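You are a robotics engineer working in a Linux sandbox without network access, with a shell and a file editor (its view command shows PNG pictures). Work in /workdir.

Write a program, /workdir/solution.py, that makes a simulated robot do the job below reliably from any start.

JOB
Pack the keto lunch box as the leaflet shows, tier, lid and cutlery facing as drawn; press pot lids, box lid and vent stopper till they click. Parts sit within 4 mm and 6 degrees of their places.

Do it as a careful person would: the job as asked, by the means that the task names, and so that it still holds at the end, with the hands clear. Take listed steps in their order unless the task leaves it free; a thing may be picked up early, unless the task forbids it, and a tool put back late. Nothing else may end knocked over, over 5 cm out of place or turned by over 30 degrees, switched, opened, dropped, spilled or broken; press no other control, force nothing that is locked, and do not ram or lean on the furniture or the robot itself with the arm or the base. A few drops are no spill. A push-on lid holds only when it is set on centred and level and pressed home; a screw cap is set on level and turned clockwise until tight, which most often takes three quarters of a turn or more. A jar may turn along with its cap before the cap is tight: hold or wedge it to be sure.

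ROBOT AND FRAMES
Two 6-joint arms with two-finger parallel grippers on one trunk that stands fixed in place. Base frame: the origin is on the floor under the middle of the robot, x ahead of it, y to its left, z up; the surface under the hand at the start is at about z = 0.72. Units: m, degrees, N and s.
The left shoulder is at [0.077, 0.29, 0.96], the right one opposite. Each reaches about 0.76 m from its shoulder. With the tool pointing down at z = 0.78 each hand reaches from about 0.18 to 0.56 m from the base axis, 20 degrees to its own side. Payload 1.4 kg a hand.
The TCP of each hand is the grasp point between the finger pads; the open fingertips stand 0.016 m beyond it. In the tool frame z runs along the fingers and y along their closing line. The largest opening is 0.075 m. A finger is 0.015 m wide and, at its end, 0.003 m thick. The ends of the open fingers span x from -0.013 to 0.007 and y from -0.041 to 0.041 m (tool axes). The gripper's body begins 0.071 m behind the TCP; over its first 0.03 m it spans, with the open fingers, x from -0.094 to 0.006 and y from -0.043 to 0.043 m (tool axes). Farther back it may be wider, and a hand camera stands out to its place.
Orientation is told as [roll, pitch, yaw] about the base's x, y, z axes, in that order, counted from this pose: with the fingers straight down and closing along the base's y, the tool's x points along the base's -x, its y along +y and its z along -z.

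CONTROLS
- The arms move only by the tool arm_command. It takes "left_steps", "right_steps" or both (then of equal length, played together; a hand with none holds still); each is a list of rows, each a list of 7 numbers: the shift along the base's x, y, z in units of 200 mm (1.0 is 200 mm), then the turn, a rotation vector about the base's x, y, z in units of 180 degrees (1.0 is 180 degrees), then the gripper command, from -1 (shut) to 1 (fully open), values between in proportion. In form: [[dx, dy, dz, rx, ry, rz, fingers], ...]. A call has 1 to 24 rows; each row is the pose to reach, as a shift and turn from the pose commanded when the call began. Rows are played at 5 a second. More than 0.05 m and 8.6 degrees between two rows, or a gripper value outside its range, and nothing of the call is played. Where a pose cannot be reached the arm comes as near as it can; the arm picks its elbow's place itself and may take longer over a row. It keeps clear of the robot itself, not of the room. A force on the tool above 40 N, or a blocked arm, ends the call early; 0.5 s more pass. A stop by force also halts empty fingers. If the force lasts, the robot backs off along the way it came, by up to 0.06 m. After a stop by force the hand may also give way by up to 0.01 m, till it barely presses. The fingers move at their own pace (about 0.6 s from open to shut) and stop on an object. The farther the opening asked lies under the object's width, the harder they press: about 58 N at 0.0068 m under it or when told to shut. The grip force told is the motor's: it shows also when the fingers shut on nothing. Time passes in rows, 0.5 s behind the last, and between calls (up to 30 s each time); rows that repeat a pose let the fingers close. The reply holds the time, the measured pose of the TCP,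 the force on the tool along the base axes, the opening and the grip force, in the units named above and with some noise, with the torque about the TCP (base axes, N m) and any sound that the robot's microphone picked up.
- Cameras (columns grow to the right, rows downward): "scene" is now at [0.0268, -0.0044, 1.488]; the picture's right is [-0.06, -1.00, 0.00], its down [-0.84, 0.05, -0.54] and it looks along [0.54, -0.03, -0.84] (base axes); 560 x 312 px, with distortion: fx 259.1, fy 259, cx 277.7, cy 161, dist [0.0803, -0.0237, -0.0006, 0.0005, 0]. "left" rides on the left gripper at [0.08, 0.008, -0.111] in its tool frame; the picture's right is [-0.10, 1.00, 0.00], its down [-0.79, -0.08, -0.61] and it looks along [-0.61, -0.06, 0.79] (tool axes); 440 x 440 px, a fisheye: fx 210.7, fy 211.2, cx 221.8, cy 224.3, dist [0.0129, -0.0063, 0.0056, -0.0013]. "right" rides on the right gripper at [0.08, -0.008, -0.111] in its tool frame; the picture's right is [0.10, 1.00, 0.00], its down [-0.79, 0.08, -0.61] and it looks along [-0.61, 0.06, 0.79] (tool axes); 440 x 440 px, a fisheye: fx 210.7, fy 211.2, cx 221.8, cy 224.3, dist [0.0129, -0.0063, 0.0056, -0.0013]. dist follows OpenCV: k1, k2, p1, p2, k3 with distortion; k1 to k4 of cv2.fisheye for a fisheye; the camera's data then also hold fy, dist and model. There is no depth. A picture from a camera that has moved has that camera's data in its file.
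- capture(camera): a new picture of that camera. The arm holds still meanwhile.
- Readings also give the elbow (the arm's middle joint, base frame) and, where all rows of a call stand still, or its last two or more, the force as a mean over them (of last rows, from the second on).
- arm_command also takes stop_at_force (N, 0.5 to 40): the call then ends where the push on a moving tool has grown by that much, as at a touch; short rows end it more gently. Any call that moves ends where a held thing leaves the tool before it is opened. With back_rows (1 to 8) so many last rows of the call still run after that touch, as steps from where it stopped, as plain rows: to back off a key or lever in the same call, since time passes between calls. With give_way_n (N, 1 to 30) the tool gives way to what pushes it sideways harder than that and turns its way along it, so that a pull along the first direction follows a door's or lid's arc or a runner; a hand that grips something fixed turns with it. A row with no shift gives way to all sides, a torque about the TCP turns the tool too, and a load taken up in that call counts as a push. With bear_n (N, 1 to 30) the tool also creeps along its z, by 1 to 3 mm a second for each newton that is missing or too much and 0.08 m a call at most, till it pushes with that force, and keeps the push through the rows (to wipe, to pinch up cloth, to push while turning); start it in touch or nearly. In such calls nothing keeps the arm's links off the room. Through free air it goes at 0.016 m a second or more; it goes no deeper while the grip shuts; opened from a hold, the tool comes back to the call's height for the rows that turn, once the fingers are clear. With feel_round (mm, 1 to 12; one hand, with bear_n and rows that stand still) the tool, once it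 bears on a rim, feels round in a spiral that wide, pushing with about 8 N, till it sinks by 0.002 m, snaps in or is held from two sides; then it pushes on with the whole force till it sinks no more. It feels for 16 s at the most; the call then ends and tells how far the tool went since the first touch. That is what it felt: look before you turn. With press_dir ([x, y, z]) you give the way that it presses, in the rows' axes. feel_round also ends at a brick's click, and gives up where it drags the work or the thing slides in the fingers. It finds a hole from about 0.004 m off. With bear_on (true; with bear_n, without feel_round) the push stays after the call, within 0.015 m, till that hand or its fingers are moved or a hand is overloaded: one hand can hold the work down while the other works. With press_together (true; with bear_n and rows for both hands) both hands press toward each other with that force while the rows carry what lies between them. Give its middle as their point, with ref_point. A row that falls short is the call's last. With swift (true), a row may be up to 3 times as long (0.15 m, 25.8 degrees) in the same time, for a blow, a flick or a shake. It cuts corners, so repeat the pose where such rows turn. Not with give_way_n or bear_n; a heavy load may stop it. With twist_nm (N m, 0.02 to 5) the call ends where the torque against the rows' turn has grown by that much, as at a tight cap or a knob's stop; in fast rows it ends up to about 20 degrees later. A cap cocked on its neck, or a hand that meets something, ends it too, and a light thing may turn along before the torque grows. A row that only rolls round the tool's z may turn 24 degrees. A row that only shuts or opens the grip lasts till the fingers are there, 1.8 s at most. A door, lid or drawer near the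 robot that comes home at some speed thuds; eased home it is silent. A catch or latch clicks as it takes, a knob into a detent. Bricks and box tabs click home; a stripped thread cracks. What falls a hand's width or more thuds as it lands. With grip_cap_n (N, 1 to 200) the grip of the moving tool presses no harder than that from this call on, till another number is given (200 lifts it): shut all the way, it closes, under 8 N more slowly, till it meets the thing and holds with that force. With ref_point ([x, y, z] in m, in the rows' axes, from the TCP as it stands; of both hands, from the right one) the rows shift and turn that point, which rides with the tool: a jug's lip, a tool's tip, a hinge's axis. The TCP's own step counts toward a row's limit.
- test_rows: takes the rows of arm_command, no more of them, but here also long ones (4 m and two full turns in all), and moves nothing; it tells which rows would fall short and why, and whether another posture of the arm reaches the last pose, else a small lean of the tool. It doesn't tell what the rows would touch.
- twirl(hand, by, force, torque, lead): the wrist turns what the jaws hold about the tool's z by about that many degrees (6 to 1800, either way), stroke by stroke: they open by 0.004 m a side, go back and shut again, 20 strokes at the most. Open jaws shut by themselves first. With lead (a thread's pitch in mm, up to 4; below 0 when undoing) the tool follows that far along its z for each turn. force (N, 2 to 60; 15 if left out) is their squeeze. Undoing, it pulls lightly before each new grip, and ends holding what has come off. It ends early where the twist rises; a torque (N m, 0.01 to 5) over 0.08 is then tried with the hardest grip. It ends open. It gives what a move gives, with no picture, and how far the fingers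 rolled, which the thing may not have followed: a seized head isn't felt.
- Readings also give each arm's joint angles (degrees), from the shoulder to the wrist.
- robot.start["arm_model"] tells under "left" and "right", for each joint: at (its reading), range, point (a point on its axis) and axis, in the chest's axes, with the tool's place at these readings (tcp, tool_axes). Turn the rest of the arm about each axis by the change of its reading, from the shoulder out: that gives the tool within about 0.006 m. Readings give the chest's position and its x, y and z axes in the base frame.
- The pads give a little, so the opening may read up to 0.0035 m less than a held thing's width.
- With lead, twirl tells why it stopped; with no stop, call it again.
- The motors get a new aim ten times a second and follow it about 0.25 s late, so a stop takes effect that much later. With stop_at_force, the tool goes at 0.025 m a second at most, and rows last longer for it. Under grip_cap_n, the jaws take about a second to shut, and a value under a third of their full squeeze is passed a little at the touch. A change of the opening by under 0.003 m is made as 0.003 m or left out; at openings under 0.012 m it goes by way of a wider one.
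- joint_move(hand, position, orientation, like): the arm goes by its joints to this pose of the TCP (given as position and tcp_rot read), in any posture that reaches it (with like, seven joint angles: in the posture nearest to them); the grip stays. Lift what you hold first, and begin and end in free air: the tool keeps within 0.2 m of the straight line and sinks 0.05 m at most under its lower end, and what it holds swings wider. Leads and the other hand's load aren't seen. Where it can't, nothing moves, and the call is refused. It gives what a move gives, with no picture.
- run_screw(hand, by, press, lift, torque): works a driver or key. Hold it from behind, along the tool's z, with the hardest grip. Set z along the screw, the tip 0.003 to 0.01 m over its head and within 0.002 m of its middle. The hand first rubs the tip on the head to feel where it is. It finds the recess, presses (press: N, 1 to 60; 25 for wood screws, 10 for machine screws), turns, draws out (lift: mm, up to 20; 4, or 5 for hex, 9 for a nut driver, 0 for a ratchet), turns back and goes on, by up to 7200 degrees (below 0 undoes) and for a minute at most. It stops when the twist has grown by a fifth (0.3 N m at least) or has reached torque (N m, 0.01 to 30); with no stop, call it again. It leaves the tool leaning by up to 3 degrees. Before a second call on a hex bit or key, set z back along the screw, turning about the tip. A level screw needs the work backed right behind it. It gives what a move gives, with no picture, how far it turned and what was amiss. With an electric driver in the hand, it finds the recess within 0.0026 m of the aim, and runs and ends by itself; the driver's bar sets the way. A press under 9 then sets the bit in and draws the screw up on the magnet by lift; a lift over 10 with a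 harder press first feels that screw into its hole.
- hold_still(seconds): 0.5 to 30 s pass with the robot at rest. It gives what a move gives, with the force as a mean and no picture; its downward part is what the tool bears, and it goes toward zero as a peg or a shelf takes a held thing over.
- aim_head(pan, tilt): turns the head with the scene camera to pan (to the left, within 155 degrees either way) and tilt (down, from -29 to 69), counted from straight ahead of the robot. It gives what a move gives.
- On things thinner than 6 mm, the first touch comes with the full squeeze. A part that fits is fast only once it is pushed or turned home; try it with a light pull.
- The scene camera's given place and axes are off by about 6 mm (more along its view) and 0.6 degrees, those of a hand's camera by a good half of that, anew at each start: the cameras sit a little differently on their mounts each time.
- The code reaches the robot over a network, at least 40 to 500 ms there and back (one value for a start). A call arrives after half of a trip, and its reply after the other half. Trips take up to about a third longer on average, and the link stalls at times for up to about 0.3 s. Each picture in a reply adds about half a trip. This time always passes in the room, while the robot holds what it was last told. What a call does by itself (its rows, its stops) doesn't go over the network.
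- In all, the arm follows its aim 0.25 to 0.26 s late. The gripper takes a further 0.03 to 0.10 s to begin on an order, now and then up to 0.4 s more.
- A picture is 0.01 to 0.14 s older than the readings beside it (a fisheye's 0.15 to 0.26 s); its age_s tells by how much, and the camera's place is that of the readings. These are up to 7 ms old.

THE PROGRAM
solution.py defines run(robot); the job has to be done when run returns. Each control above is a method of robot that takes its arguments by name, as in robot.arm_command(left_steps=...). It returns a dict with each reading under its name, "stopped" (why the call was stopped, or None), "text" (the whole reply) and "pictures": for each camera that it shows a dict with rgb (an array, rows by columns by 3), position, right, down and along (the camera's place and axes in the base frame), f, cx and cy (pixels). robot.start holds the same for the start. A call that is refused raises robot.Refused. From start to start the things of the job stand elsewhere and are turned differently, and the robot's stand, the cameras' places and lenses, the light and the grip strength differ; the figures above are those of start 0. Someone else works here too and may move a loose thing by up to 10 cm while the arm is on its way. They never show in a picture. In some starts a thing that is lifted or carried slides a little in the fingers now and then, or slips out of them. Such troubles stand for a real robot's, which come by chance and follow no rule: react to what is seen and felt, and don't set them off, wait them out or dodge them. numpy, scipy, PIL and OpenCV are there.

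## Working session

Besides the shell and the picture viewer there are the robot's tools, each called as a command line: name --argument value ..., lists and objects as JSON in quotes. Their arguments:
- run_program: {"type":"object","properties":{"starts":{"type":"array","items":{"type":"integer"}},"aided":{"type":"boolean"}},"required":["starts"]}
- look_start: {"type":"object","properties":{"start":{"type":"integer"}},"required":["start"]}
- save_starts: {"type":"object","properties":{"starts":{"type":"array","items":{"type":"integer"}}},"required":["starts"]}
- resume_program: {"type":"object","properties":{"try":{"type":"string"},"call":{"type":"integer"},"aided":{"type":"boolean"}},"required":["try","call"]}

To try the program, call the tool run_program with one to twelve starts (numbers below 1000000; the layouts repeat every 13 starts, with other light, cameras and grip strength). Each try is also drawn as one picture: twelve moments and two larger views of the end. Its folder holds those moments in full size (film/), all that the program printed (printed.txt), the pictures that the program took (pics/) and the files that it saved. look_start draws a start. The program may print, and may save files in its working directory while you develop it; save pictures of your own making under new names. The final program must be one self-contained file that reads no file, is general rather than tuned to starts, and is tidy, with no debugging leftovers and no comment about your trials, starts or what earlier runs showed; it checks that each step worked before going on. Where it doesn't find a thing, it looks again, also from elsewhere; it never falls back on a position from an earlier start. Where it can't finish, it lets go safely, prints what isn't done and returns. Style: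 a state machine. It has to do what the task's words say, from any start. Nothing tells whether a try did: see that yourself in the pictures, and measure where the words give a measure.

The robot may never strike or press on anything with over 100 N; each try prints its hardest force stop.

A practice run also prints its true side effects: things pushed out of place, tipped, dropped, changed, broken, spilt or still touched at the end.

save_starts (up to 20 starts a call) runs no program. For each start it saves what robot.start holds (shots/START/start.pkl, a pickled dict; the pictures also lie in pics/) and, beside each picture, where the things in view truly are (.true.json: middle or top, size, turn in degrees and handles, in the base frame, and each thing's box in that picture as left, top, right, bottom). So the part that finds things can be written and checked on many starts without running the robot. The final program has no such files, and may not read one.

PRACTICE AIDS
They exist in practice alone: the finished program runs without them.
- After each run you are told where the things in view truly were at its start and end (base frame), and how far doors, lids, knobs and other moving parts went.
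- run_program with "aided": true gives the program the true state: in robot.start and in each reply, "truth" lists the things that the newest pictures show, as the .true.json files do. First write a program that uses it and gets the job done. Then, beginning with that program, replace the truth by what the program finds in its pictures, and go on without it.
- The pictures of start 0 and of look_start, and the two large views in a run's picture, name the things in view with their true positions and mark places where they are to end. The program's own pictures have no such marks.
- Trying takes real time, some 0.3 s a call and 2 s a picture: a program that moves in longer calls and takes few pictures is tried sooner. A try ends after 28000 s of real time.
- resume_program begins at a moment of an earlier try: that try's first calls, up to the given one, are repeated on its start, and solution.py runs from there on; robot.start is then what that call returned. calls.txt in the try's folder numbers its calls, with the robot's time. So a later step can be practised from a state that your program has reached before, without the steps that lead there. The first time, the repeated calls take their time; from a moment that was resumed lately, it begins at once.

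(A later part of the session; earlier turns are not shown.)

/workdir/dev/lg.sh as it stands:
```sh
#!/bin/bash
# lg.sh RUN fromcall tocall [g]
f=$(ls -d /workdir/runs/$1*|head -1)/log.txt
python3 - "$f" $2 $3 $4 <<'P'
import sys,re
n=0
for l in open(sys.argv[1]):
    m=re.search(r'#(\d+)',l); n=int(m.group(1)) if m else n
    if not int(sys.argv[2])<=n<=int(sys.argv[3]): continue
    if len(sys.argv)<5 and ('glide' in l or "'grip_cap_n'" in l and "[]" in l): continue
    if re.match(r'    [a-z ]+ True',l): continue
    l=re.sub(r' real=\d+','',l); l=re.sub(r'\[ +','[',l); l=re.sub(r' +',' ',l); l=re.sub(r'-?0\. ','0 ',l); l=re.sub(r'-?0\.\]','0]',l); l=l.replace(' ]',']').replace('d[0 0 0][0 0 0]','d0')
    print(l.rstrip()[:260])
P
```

```bash
cd /workdir/dev; ./lg.sh 025_start45 0 200 | cut -c1-220 | head -70; cp ../runs/025_start45/film.png ../v/a.png
```

```text
next_step 0 box #33 t=0
seek 0 box #33 t=0
 look #35 cam[0.8 0.6 0.6]
 look #37 cam[-0.3 1.2 0.2]
 look #39 cam[-0.1 0 0.5]
next_step 0 box #39 t=131
plan 0 box #39 t=131
 grasp right lean -4 yaw -96 -> -90 [393.3 -303. 816.1] [258.5 -381.3 764.1]
approach 0 box #39 t=131
 look #42 cam[0 0.1 0.5] | box 147 0.79 d[-0.1 0.1 0.2][0 0.1 0]
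pick 0 box #42 t=170
 look #44 cam[0.4 -0.7 0.5] | box 140 0.82 d[0 0 -0.1][0.1 0 0]
 look #47 cam[0.3 -0.6 0.4]
carry 0 box #48 t=190
 look #50 cam[0.1 0.7 0.1] | box 70 0.85 d[0 -0.1 -0.4][-0.1 0 0] | off[-74.1 111.2 134.9][-1.5 6.7 -6.6] lift 151.6 Fz -6.4 w 2.6
 look #52 cam[0 -0.4 0.5] | box 70 0.87 d[0 -0.1 -0.1][-0.1 0 0] | off[-2.5 -6.4 129.9][-2.2 0.3 -0.3] lift 133.6 Fz -1.8 w 2.6
align 0 box #54 t=206
 look #56 cam[-0.5 -0.5 0.2] | box 70 0.84 d[0 0 -0.1][-0.1 0 0] | off[0.9 -1.8 15.9][-0.3 -0.2 -0.4] lift 16.6 Fz -2.8 w 2.6
lower 0 box #56 t=212
 look #58 cam[0.6 -0.6 0.6] | box 70 0.86 d[0 0 -0.1][0 0 0] | off[0.9 0.4 4.8][0.1 0 0] lift 5.0 Fz 3.5 w 2.6
release 0 box #58 t=218
check 0 box #62 t=228
 look #63 cam[0.5 -0.4 -1.5] | box 146 0.81 d[0.7 1. 0.2][0 0 0] | off[1.4 0.1 0.2][0 0 -0.2] lift 0.3 Fz -2.7 w 24.6
 errors
next_step 1 box #63 t=228
seek 1 cradle #63 t=228
 look #65 cam[0.3 0 0.4]
 look #67 cam[0.1 1.2 0]
 look #69 cam[0 -0.4 0.2]
next_step 1 cradle #69 t=250
plan 1 cradle #69 t=250
 grasp right lean 6 yaw -1 -> -90 [472.3 -290.6 764.5] [335.6 -382.8 764.5]
approach 1 cradle #69 t=250
 look #71 cam[0 1.4 -0.1] | cradle 165 0.69 d[0.3 0.6 1.3][-1. 1.2 0.5] | err[3.3 -5.3 -2.2] tilt 4.3/0
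pick 1 cradle #71 t=282
 look #73 cam[0.1 -0.4 0] | cradle 157 0.67 d[-0.3 0.1 0.8][-1.2 0.5 -0.1] | err[3.3 -4.8 -1.3] tilt 3.1/0
 look #76 cam[-0.6 -0.3 0] | err[2.5 -3.5 -0.5] tilt 0.1/0
carry 1 cradle #77 t=302
 look #79 cam[0.3 0.4 0.2] | cradle 131 0.88 d[-0.2 0 0.3][0 0 0] | err[2.4 -4. -0.5] tilt 2.0/2 | off[-92.1 127.6 84.9][-1.6 1.5 89.9] lift 86.2 Fz -2.4 w 5.1
 look #81 cam[0.2 0.4 -0.2] | box 89 0.90 d[0.2 -0.3 0.1][0 0 0] | cradle 131 0.82 d[-0.1 0 0.2][0 0.1 0] | err[1.9 -4. 0.4] tilt 1.2/1 | off[-3.1 -1.1 90.7][-1. 0.4 0.9] lift 92.2 Fz -0.7 w 5.1
align 1 cradle #82 t=316
 look #85 cam[0.5 -0.3 0.6] | box 58 0.68 d[-0.1 -0.3 0.1][0 0 0] | cradle 130 0.88 d[0.1 0 0][0 0.1 0] | err[1.9 -4.1 -0.3] tilt 0.3/0 | off[0.4 -0.3 7.][-0.1 0 0] lift 7.1 Fz -0.9 w 5.1
lower 1 cradle #85 t=327
 look #89 cam[0.2 -0.1 0] | box 51 0.67 d[0 -0.2 0][0 0 0] | cradle 95 0.86 d[0 0 0][0 0.1 0] | err[0.9 -4.4 -0.1] tilt 0.2/0 | off[0.8 -0.1 -0.9][-0.1 -0.1 0.1] lift -0.7 Fz 0.4 w 5.1
release 1 cradle #89 t=345
check 1 cradle #93 t=355
 look #94 cam[0.6 -0.1 0.5] | box 121 0.89 d[0.4 -0.1 0][0 0 0] | cradle 123 0.64 d[0.6 0.6 -0.1][-0.2 0 -0.2] | err[1. -4.4 0.7] tilt 0.4/0 | off[0.4 0 -0.1][-0.2 0 0] lift 0.2 Fz -3.3 w 25.1
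 look #96 cam[0.6 -0.1 0.1] | box 116 0.90 d[0.1 0 0][0 0 0] | cradle 131 0.61 d[0 0.1 -0.1][-0.2 0 0] | err[1.2 -4.5 0.7] tilt 0.5/0 | off[0.4 0.2 -0.1][-0.4 0 0] lift 0.3 Fz -0.4 w 25.1
 errors 1:0.13
 truth [0.334, -0.377, 0.748] [0.724, 0.772] -90.0 0
next_step 2 cradle #96 t=358
plan 2 ice pack #96 t=358
 grasp right lean 8 yaw -92 -> -0 [468.2 -450.7 750.5] [335.1 -461.1 747.8]
approach 2 ice pack #96 t=358
 look #98 cam[0.2 -0.4 0.5] | ice pack 94 0.90 d[0.2 0 -0.1][0 0 0.1] | err[2.4 -5.1 -0.7] tilt 0.5/0
pick 2 ice pack #98 t=363
 look #100 cam[0 -0.4 0.3] | ice pack 94 0.86 d[-0.2 -0.1 0][0 0 0] | err[2.2 -5.2 -0.7] tilt 0.5/0
 look #103 cam[0.2 -0.5 0.3] | err[1.8 -4.5 -0.2] tilt 0.1/0
carry 2 ice pack #104 t=384
 look #106 cam[0.6 0.1 0.1] | ice pack 70 0.92 d[0 0.1 0][-0.1 0 0] | err[1.6 -4.5 -0.1] tilt 2.6/3 | off[15.7 -124.5 82.7][2.3 1.4 -91.3] lift 82.3 Fz -4.1 w 49.5
 look #108 cam[0.8 0.9 0] | box 155 0.76 d0 | ice pack 70 0.90 d[0 0 0][0 0.1 0] | err[2.4 -4.2 0.1] tilt 8.2/8 | off[1. 1.4 92.5][0.7 8.3 -0.3] lift 90.4 Fz -1.3 w 49.5
align 2 ice pack #110 t=403
 look #112 cam[0.4 0.1 0] | box 110 0.89 d[-0.1 0 0][0 0 0] | ice pack 52 0.77 d0 | err[1.5 -3.8 0.4] tilt 8.8/9 | off[-0.9 -1.1 13.8][-0.4 8.9 -0.1] lift 11.1 Fz -2.2 w 49.5
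lower 2 ice pack #112 t=408
 look #114 cam[0 -0.2 0] | box 105 0.88 d[-0.1 0 0][0 0 0] | ice pack 48 0.77 d0 | err[2. -4. -0.3] tilt 8.7/9 | off[-0.2 0.4 3.][0.1 8.8 -0.1] lift 0.0 Fz -1.1 w 49.5
release 2 ice pack #114 t=414
check 2 ice pack #118 t=425
 look #119 cam[0.3 -0.4 0.2] | box 164 0.74 d[-0.1 0.1 0][0 0 0] | ice pack 76 0.82 d[0.9 -0.2 0][0 0 0.2] | err[1. -3.9 0.8] tilt 0.2/0 | off[0.2 1.6 0][0 0 -0.1] lift 0.7 Fz -3.1 w 56.3
 look #121 cam[0.1 0.2 0.2] | box 83 0.91 d[0.1 0 0][0 0 0] | cradle 146 0.70 d0 | ice pack 94 0.83 d[0.1 0.1 -0.1][0 0 0.1] | err[0.9 -3.9 0.6] tilt 0.2/0 | off[0.3 1.7 -0.1][0 0 0] lift 0.6 Fz 1.9 w 56.3
 errors 1:0.10 2:0.42
```

View /workdir/v/a.png

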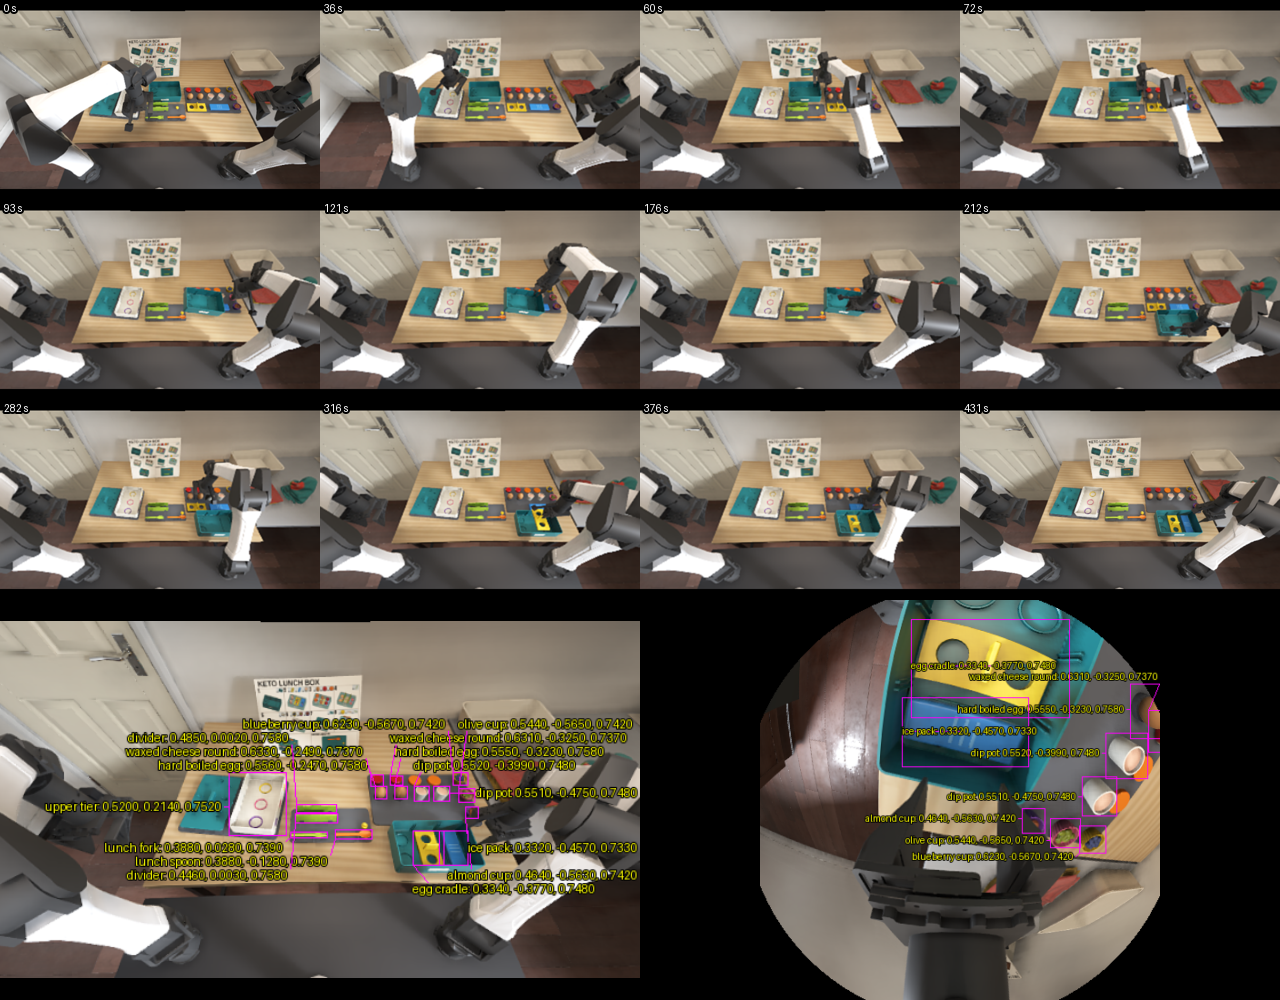

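```bash
cd /workdir && wc -l src/*.py && cat dev/build.sh
```

```text
   97 src/10_geom.py
  195 src/20_shape.py
   77 src/30_parts.py
  149 src/40_picture.py
  214 src/50_belief.py
  277 src/60_arm.py
   60 src/65_steps.py
  214 src/70_eyes.py
  472 src/80_job.py
 1755 total
#!/bin/bash
# build.sh [extra dev files]
cd /workdir
for f in ${SRC:-src}/[0-9]*.py; do cat $f; echo; echo; done > /tmp/sol.py
for f in "$@"; do cat dev/$f; echo; done >> /tmp/sol.py
python3 - <<'P'
s=open('/tmp/sol.py').read().rstrip()+'\n'
compile(s,'s','exec'); open('/workdir/solution.py','w').write(s)
P
```

```bash
cd /workdir && cat src/10_geom.py src/20_shape.py src/30_parts.py
```

```text
"""Packs the keto lunch box.

Every part is a model whose edges are fitted to the pictures. One Kalman filter holds the parts' poses and the
errors of the arms and cameras. A state machine takes the parts in the leaflet's order, and checks each step.
"""
import re
from types import SimpleNamespace

import cv2
import numpy as np
from scipy.linalg import block_diag
from scipy.spatial import ConvexHull
from scipy.spatial.transform import Rotation

MM = 0.001
DEG = np.pi / 180
X, Y, Z = np.eye(3)
TABLE = 0.72


# ---------------------------------------------------------------- poses

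def rot(vector):
    """Rotation matrix of a rotation vector."""
    return cv2.Rodrigues(np.asarray(vector, float))[0]


def rotvec(matrix):
    return Rotation.from_matrix(matrix[:3, :3]).as_rotvec()


def pose(position=(0, 0, 0), rotation=None, yaw=0.0):
    T = np.eye(4)
    T[:3, :3] = rot(Z * yaw * DEG) if rotation is None else rotation
    T[:3, 3] = position
    return T


def inv(T):
    return pose(-T[:3, :3].T @ T[:3, 3], T[:3, :3].T)


def apply(T, points):
    return np.asarray(points, float) @ T[:3, :3].T + T[:3, 3]


def twist(d):
    """The pose of a small shift d[:3] and turn d[3:]."""
    return pose(d[:3], rot(d[3:]))


def untwist(T):
    return np.r_[T[:3, 3], rotvec(T)]


def adjoint(T):
    R = T[:3, :3]
    return np.block([[R, np.cross(T[:3, 3], R.T).T], [0 * R, R]])


def shifted(T, shift):
    return pose(T[:3, 3] + shift, T[:3, :3])


def yaw_of(T):
    return np.arctan2(T[1, 0], T[0, 0]) / DEG


def tilt_of(T):
    return np.arccos(np.clip(T[2, 2], -1, 1)) / DEG


def wrap(angle, period=360):
    return (angle + period / 2) % period - period / 2


def norm(v):
    return np.linalg.norm(v, axis=-1)


def unit(v):
    return v / (norm(v)[..., None] + 1e-12)


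def dot(a, b):
    return (a * b).sum(-1)


def tool(yaw, lean=0.0, roll=0.0):
    """Tool axes with the fingers down, their tips leaning by `lean` toward the heading `yaw`."""
    turn = Rotation.from_euler("xyz", [roll, -lean, yaw], degrees=True).as_matrix()
    return turn @ np.diag([-1.0, 1.0, -1.0])


def spread(flat, height=0.0, tilt=0.0, yaw=0.0):
    """Standard deviations of a pose, from millimetres and degrees."""
    return np.array([flat * MM, flat * MM, height * MM, tilt * DEG, tilt * DEG, yaw * DEG])
# ---------------------------------------------------------------- shapes

COLOURS = dict(  # hue, saturation and its spread, brightness beside that of the table
    teal=(179, 0.55, 0.13, 0.60), yellow=(51, 0.65, 0.11, 1.15), lime=(72, 0.56, 0.10, 0.88),
    orange=(25, 0.66, 0.08, 1.18), red=(0, 0.71, 0.08, 0.90), blue=(207, 0.53, 0.09, 1.00),
    egg=(29, 0.46, 0.05, 0.88), wood=(37, 0.34, 0.05, 0.95), white=(44, 0.10, 0.06, 1.05),
    black=(0, 0.00, 0.06, 0.30), purple=(284, 0.34, 0.10, 0.44), pink=(350, 0.44, 0.09, 0.68),
    ochre=(46, 0.60, 0.13, 0.60))
COLOURS = {name: np.array([np.cos(hue * DEG), np.sin(hue * DEG), saturation, width, np.log(180 * brightness)])
           for name, (hue, saturation, width, brightness) in COLOURS.items()}


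def tones(rgb, colour):
    """By how many spreads pixels differ from a colour in saturation, hue and brightness."""
    (r, g, b), (cos, sin, saturation, width, usual) = np.moveaxis(rgb, -1, 0), np.moveaxis(colour, -1, 0)
    top = rgb.max(-1) + 8
    u, v = (r - (g + b) / 2) / top, 0.866 * (g - b) / top
    return np.stack([(u * cos + v * sin - saturation) / width, (v * cos - u * sin) / 0.06,
                     (np.log(top) - usual) / 0.3], -1)


class Shape:
    """A thing's edges, for fitting it to pictures, and its convex solids. It is built in millimetres."""

    def __init__(self, colour, step=5, period=180):
        self.colour = self.paint = COLOURS[colour]
        self.step, self.period = step, period  # the period is the turn after which it looks the same; 0 if round
        self.edges = np.zeros((0, 20))  # point, tangent, the two faces' normals, radius, inner, wall, colour
        self.rounds = np.zeros((0, 4))  # radius, height and normal of a turned surface
        self.solids = []
        self.corners = np.zeros((0, 3))

    def painted(self, colour):
        self.paint = COLOURS[colour]
        return self

    def add(self, points, tangent, first, second, radius=0.0, inner=False):
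        """Adds edge points. One at the foot of a wall gets the number of the point over it: in poor light only one
        of the two shows."""
        count, E = len(points), self.edges
        wall = np.arange(len(E), len(E) + count)
        if np.all(first == -Z) and not inner:
            tops = np.flatnonzero(E[:, 8] == 1)
            turned = norm((second + 0 * points)[:, None] - E[tops, 9:12])
            wall = tops[(norm(points[:, None, :2] * MM - E[tops, :2]) + 0.02 * turned).argmin(1)]
        columns = points * MM, tangent, first, second, [radius * MM, inner], wall[:, None], self.paint
        self.edges = np.vstack([E, np.hstack([v + np.zeros((count, 1)) for v in columns])])
        return self

    def steps(self, length):
        count = max(1, int(round(length / self.step)))
        return (np.arange(count) + 0.5) / count

    def line(self, a, b, first, second, **kind):
        a, b = np.array(a, float), np.array(b, float)
        return self.add(a + self.steps(norm(b - a))[:, None] * (b - a), unit(b - a), first, second, **kind)

    def solid(self, points):
        points = np.asarray(points, float) * MM
        planes = np.unique(ConvexHull(points).equations.round(6), axis=0)
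        middle = (points.min(0) + points.max(0)) / 2
        self.solids.append((planes, middle, norm(points - middle).max()))
        self.corners = np.vstack([self.corners, points])
        self.low, self.high = self.corners.min(0), self.corners.max(0)
        self.middle, self.reach = (self.low + self.high) / 2, norm(self.high - self.low) / 2
        self.small = self.reach < 0.07
        return self

    def outline(self, sx, sy, corner):
        """Points and outward normals round a rectangle with rounded corners."""
        points, normals = [], []
        for k in range(4):
            out, along = rot(Z * k * np.pi / 2).T[:2]
            a, b = ((sx, sy) if k % 2 == 0 else (sy, sx)) / np.array(2.0) - corner
            for t in self.steps(2 * b) if b > 0.5 else ():
                points.append(out * (a + corner) + along * b * (2 * t - 1))
                normals.append(out)
            for t in self.steps(corner * np.pi / 2) * np.pi / 2 if corner > 1 else ():
                normals.append(out * np.cos(t) + along * np.sin(t))
                points.append(out * a + along * b + corner * normals[-1])
        return np.array(points), np.array(normals)

    def loop(self, sx, sy, corner, z, at=(0, 0), up=1, out=1, radius=0.0, slope=0.0, **kind):
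        """The edge between a level face (looking up or down) and a wall (looking out or in)."""
        points, normals = self.outline(sx, sy, corner)
        wall = unit(out * normals + slope * Z)
        points = points + [*at, z] - radius * (wall + up * Z)
        return self.add(points, np.cross(Z, normals), up * Z, wall, radius, **kind)

    def ring(self, r, z, **kind):
        return self.loop(2 * r, 2 * r, r, z, **kind)

    def posts(self, sx, sy, corner, z0, z1, at=(0, 0), **kind):
        for i in (-1, 1):
            for j in (-1, 1):
                foot = at[0] + i * (sx / 2 - corner), at[1] + j * (sy / 2 - corner)
                self.line([*foot, z0], [*foot, z1], i * X, j * Y, radius=corner, **kind)
        return self

    def slab(self, sx, sy, z0, z1, at=(0, 0), corner=0.0, bevel=0.0):
        cut, edge = 0.6 * corner, 0.6 * bevel * (bevel > 1.5)
        return self.solid([(at[0] + i * (sx / 2 - a - inset), at[1] + j * (sy / 2 - b - inset), z)
                           for i in (-1, 1) for j in (-1, 1) for a, b in ((0, cut), (cut, 0))
                           for inset, z in ((edge, z0), (0, z0 + edge), (0, z1 - edge), (edge, z1))])

    def block(self, sx, sy, z0, z1, at=(0, 0), corner=0.0, bevel=0.0, foot=True, inner=False):
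        self.loop(sx, sy, corner, z1, at, radius=bevel, inner=inner)
        if foot:
            self.loop(sx, sy, corner, z0, at, up=-1, radius=bevel, inner=inner)
        if not inner:
            self.posts(sx, sy, corner, z0 + bevel, z1 - bevel, at)
        return self.slab(sx, sy, z0, z1, at, corner, bevel)

    def collar(self, bore, r, z0, z1, at, **kind):
        for out, size in (-1, bore), (1, r):
            self.ring(size, z1, at=at, out=out, **kind).ring(size, z0, at=at, out=out, up=-1, **kind)
        return self

    def plate(self, half, z0, z1):
        """A flat piece whose outline is the given line and its mirror image."""
        for side in (-1, 1):
            for (x0, y0), (x1, y1) in zip(half, half[1:]):
                wall = unit(np.array([y0 - y1, side * (x1 - x0), 0]))
                for z, up in (z1, Z), (z0, -Z):
                    self.line([x0, side * y0, z], [x1, side * y1, z], up, wall)
        return self.solid([(x, side * y, z) for x, y in half for side in (-1, 1) for z in (z0, z1)])

    def tub(self, sx, sy, corner, wall, z0, floor, z1, bevel):
        self.loop(sx, sy, corner, z1, radius=bevel).loop(sx, sy, corner, z0, up=-1, radius=bevel)
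        self.posts(sx, sy, corner, z0, z1)
        for side in (-1, 1):
            self.slab(wall, sy - corner, z0, z1, (side * (sx - wall) / 2, 0))
            self.slab(sx - corner, wall, z0, z1, (0, side * (sy - wall) / 2))
        return self.slab(sx, sy, z0, floor, corner=corner)

    def turned(self, profile, hull):
        """A surface of revolution through the (radius, height) pairs, from the foot up, and a solid likewise."""
        profile = np.array(profile, float)
        for a, b in zip(profile, profile[1:]):
            normal = unit(np.array([b[1] - a[1], a[0] - b[0]]))
            rows = [np.r_[(a + t * (b - a)) * MM, normal] for t in self.steps(norm(b - a))]
            self.rounds = np.vstack([self.rounds, rows])
        angles = np.arange(12) * np.pi / 6
        return self.solid([(r * np.cos(t), r * np.sin(t), z) for r, z in hull for t in angles])

    def cone(self, r0, r1, z0, z1, bevel=0.0):
        slope, edge = (r0 - r1) / (z1 - z0), 0.6 * bevel * (bevel > 1.5)
        self.ring(r1, z1, slope=slope, radius=bevel).ring(r0, z0, up=-1, slope=slope, radius=bevel)
        hull = (r0 - edge, z0), (r0, z0 + edge), (r1, z1 - edge), (r1 - edge, z1)
        return self.turned([(r0, z0 + bevel), (r1, z1 - bevel)], hull)

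    def contour(self, eye):
        """Points and tangents of all edges, the way out of the thing at each (or to the lit side, at an inner
        edge), its colour, its wall's number, whether it is an inner edge, whether it is on the outline, and whether it
        shows from `eye`."""
        E = self.edges
        point, tangent, first, second, radius = E[:, :3], E[:, 3:6], E[:, 6:9], E[:, 9:12], E[:, 12:13]
        view = eye - point
        view -= dot(view, tangent)[:, None] * tangent
        faces = np.c_[dot(view, first), dot(view, second)] > radius
        rim, inner = faces[:, 0] != faces[:, 1], E[:, 13] > 0
        across = np.cross(tangent, unit(view))
        across *= np.sign(dot(across, np.where((rim | inner)[:, None], first + second, second)))[:, None]
        out = np.where(rim[:, None], across + view * radius / dot(view, view)[:, None], 0.3 * first + second)
        across *= np.where(inner & (first[:, 2] * dot(across, second) > 0), -1, 1)[:, None]
        found = [(point + radius * unit(out), tangent, across, E[:, 15:], E[:, 14].astype(int), inner, rim & ~inner,
                  rim | (faces.all(1) & (inner | (first[:, 2] == 1))))]
        r, z, nr, nz = self.rounds.T
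        cosine = (nr * r + nz * (z - eye[2])) / (nr * np.hypot(*eye[:2]) + 1e-12)
        for side in (-1, 1) if len(r) else ():
            angle = np.arctan2(eye[1], eye[0]) + side * np.arccos(np.clip(cosine, -1, 1))
            c, s = np.cos(angle), np.sin(angle)
            point, normal = np.c_[r * c, r * s, z], np.c_[nr * c, nr * s, nz]
            found.append((point, unit(np.cross(normal, eye - point)), normal, np.tile(self.colour, (len(r), 1)),
                          len(E) + 2 * np.arange(len(r)) + (side > 0), r < 0, r > 0, abs(cosine) < 1))
        return [np.concatenate(column) for column in zip(*found)]

    def hides(self, eye, points, margin=0.0):
        """Which of the points lie behind this shape, grown by `margin`."""
        hidden = np.zeros(len(points), bool)
        rays = points - eye
        lengths = dot(rays, rays)
        for planes, middle, reach in self.solids:
            nearest = np.clip(rays @ (middle - eye) / lengths, 0, 1)[:, None] * rays + eye - middle
            near = np.flatnonzero((dot(nearest, nearest) < (reach + max(0, 2 * margin)) ** 2) & ~hidden)
            if len(near):
                rate = rays[near] @ planes[:, :3].T
                when = (margin - planes[:, 3] - planes[:, :3] @ eye) / np.where(abs(rate) < 1e-12, 1e-12, rate)
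                enter = np.where(rate <= -1e-12, when, 0).max(1)
                hidden[near] = enter < np.where(rate > -1e-12, when, 1).min(1).clip(max=1)
        return hidden

    def gap(self, points):
        """How far the nearest of the points stays off this shape, or a little less."""
        return min((points @ planes[:, :3].T + planes[:, 3]).max(1).min() for planes, _, _ in self.solids)
# ---------------------------------------------------------------- the parts

def finger_shape(side):
    shape = Shape("black", 3)
    inner = np.array([(4.9, -1, 13.3), (-7.4, -1.1, 8.4), (-37.6, 0.9, -22.6), (-50, 2, -35)]) * [1, side, 1]
    outer = np.array([(7.3, 1.6, 14), (6.8, 6.7, -12.6), (7.1, 14.6, -32.6), (7.2, 21.3, -48.6)]) * [1, side, 1]
    for i in range(3):
        shape.line(inner[i], inner[i + 1], -side * Y, unit(Z - X))
        shape.line(outer[i], outer[i + 1], X, unit(side * Y + 0.4 * Z))
    shape.line(inner[0], outer[0], X, Z)
    knuckle = [(-27, 0, -12.6), (-27, side * 4, -12.6), (7, 0, -12.6), outer[1]]
    shape.solid([inner[0], inner[1], outer[0]] + knuckle)
    return shape.solid(knuckle + [outer[3]] + [(x, side * y, -70) for x in (7, -80) for y in (2, 23)])


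def box_shape():
    shape = Shape("teal", period=360).tub(245.5, 155.5, 10.5, 3, 0, 4, 71.6, 0.9)
    shape.loop(239.4, 150, 7.3, 71.6, out=-1, inner=True)
    for side in (-1, 1):
        shape.collar(20.5, 24.5, 4, 9, (-80.2, 35.6 * side), inner=True)
    shape.painted("white")
    for side in (-1, 1):
        shape.line([-31, -78, 35.1 + 10.5 * side], [31, -78, 35.1 + 10.5 * side], -Y, Y + 1e-3 * side * Z)
    return shape


def tier_shape():
    shape = Shape("white", period=360).tub(246, 156, 10.7, 3, 5.6, 8.7, 48, 0.9)
    for x, colour in (-78, "purple"), (0, "pink"), (78, "yellow"):
        shape.painted(colour).collar(20, 24.8, 8.7, 12.5, (x, 0))
    return shape


def lid_shape():
    shape = Shape("teal", period=360).block(246, 155.8, 6, 8.6, corner=11, bevel=0.7)
    shape.block(58.6, 12, 8.6, 27.4, inner=True).collar(6.6, 10.7, 8.6, 15.1, (96, 0), inner=True)
    shape.slab(20, 20, 8.6, 15.1, (96, 0), 10)
    for y in (-46, 46):
        for side in (-1, 1):
            shape.block(2.3, 13.2, 8.6, 20, (69 * side, y), inner=True)
            for x in (-52, 8):
                shape.block(5.3, 2.8, 8.6, 22, (x, y + 8.3 * side), inner=True)
    return shape


def cradle_shape():
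    shape = Shape("yellow", 4).block(66, 136, 0, 12, bevel=0.5).block(39, 5, 12, 48, bevel=0.5, foot=False)
    return shape.ring(16.4, 12, at=(0, -36), out=-1).ring(16.4, 12, at=(0, 36), out=-1)


def egg_shape():
    t = np.linspace(0.25, np.pi, 30)
    profile = np.c_[21.5 * np.sin(t), 24.4 - np.cos(t) * np.where(t < np.pi / 2, 23.6, 31.2)]
    return Shape("egg", 3, 0).turned(profile, [*profile[::5], profile[-1]])


def cutlery_shape(colour, head, z0, z1):
    return Shape(colour, 3, 360).plate([(-64.4, 0), (-64.4, 5.2), (21, 5.2)], 1, 7.4).plate(head, z0, z1)


def cup_shape(colour):
    return Shape(colour, 3, 0).cone(18, 26, 0, 28, 0.9)


BOWL = np.linspace(0.4, np.pi, 16)
SHAPES = {
    "box": box_shape(), "lid": lid_shape(), "tier": tier_shape(), "cradle": cradle_shape(),
    "ice pack": Shape("blue", 4).block(50, 135, 0, 18, corner=6, bevel=5),
    "divider": Shape("lime", 4).block(148, 3, 0, 54, bevel=1.4).block(34, 3, 54, 60, bevel=1.4, foot=False),
    "fork": cutlery_shape("lime", [(19, 5), (32, 12.2), (65, 10.8)], 4.5, 4.5 + 0.5),
    "spoon": cutlery_shape("orange", np.c_[42.7 - 22.4 * np.cos(BOWL), 14.5 * np.sin(BOWL)], 6.6, 6.6 + 0.5),
    "pot": Shape("white", 3, 0).cone(19.9, 22, 0, 40, 0.2),
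    "pot lid": Shape("orange", 3, 0).cone(24.6, 24.6, 0, 10, 0.5),
    "egg": egg_shape(),
    "cheese": Shape("red", 3, 0).cone(22, 22, 0, 18.2, 3.6),
    "olive cup": cup_shape("pink"), "almond cup": cup_shape("purple"), "blueberry cup": cup_shape("ochre"),
    "stopper": Shape("yellow", 2, 0).cone(10.7, 10.7, 6.8, 17.2, 0.8).slab(10, 10, 0, 6.8, corner=5)}
```

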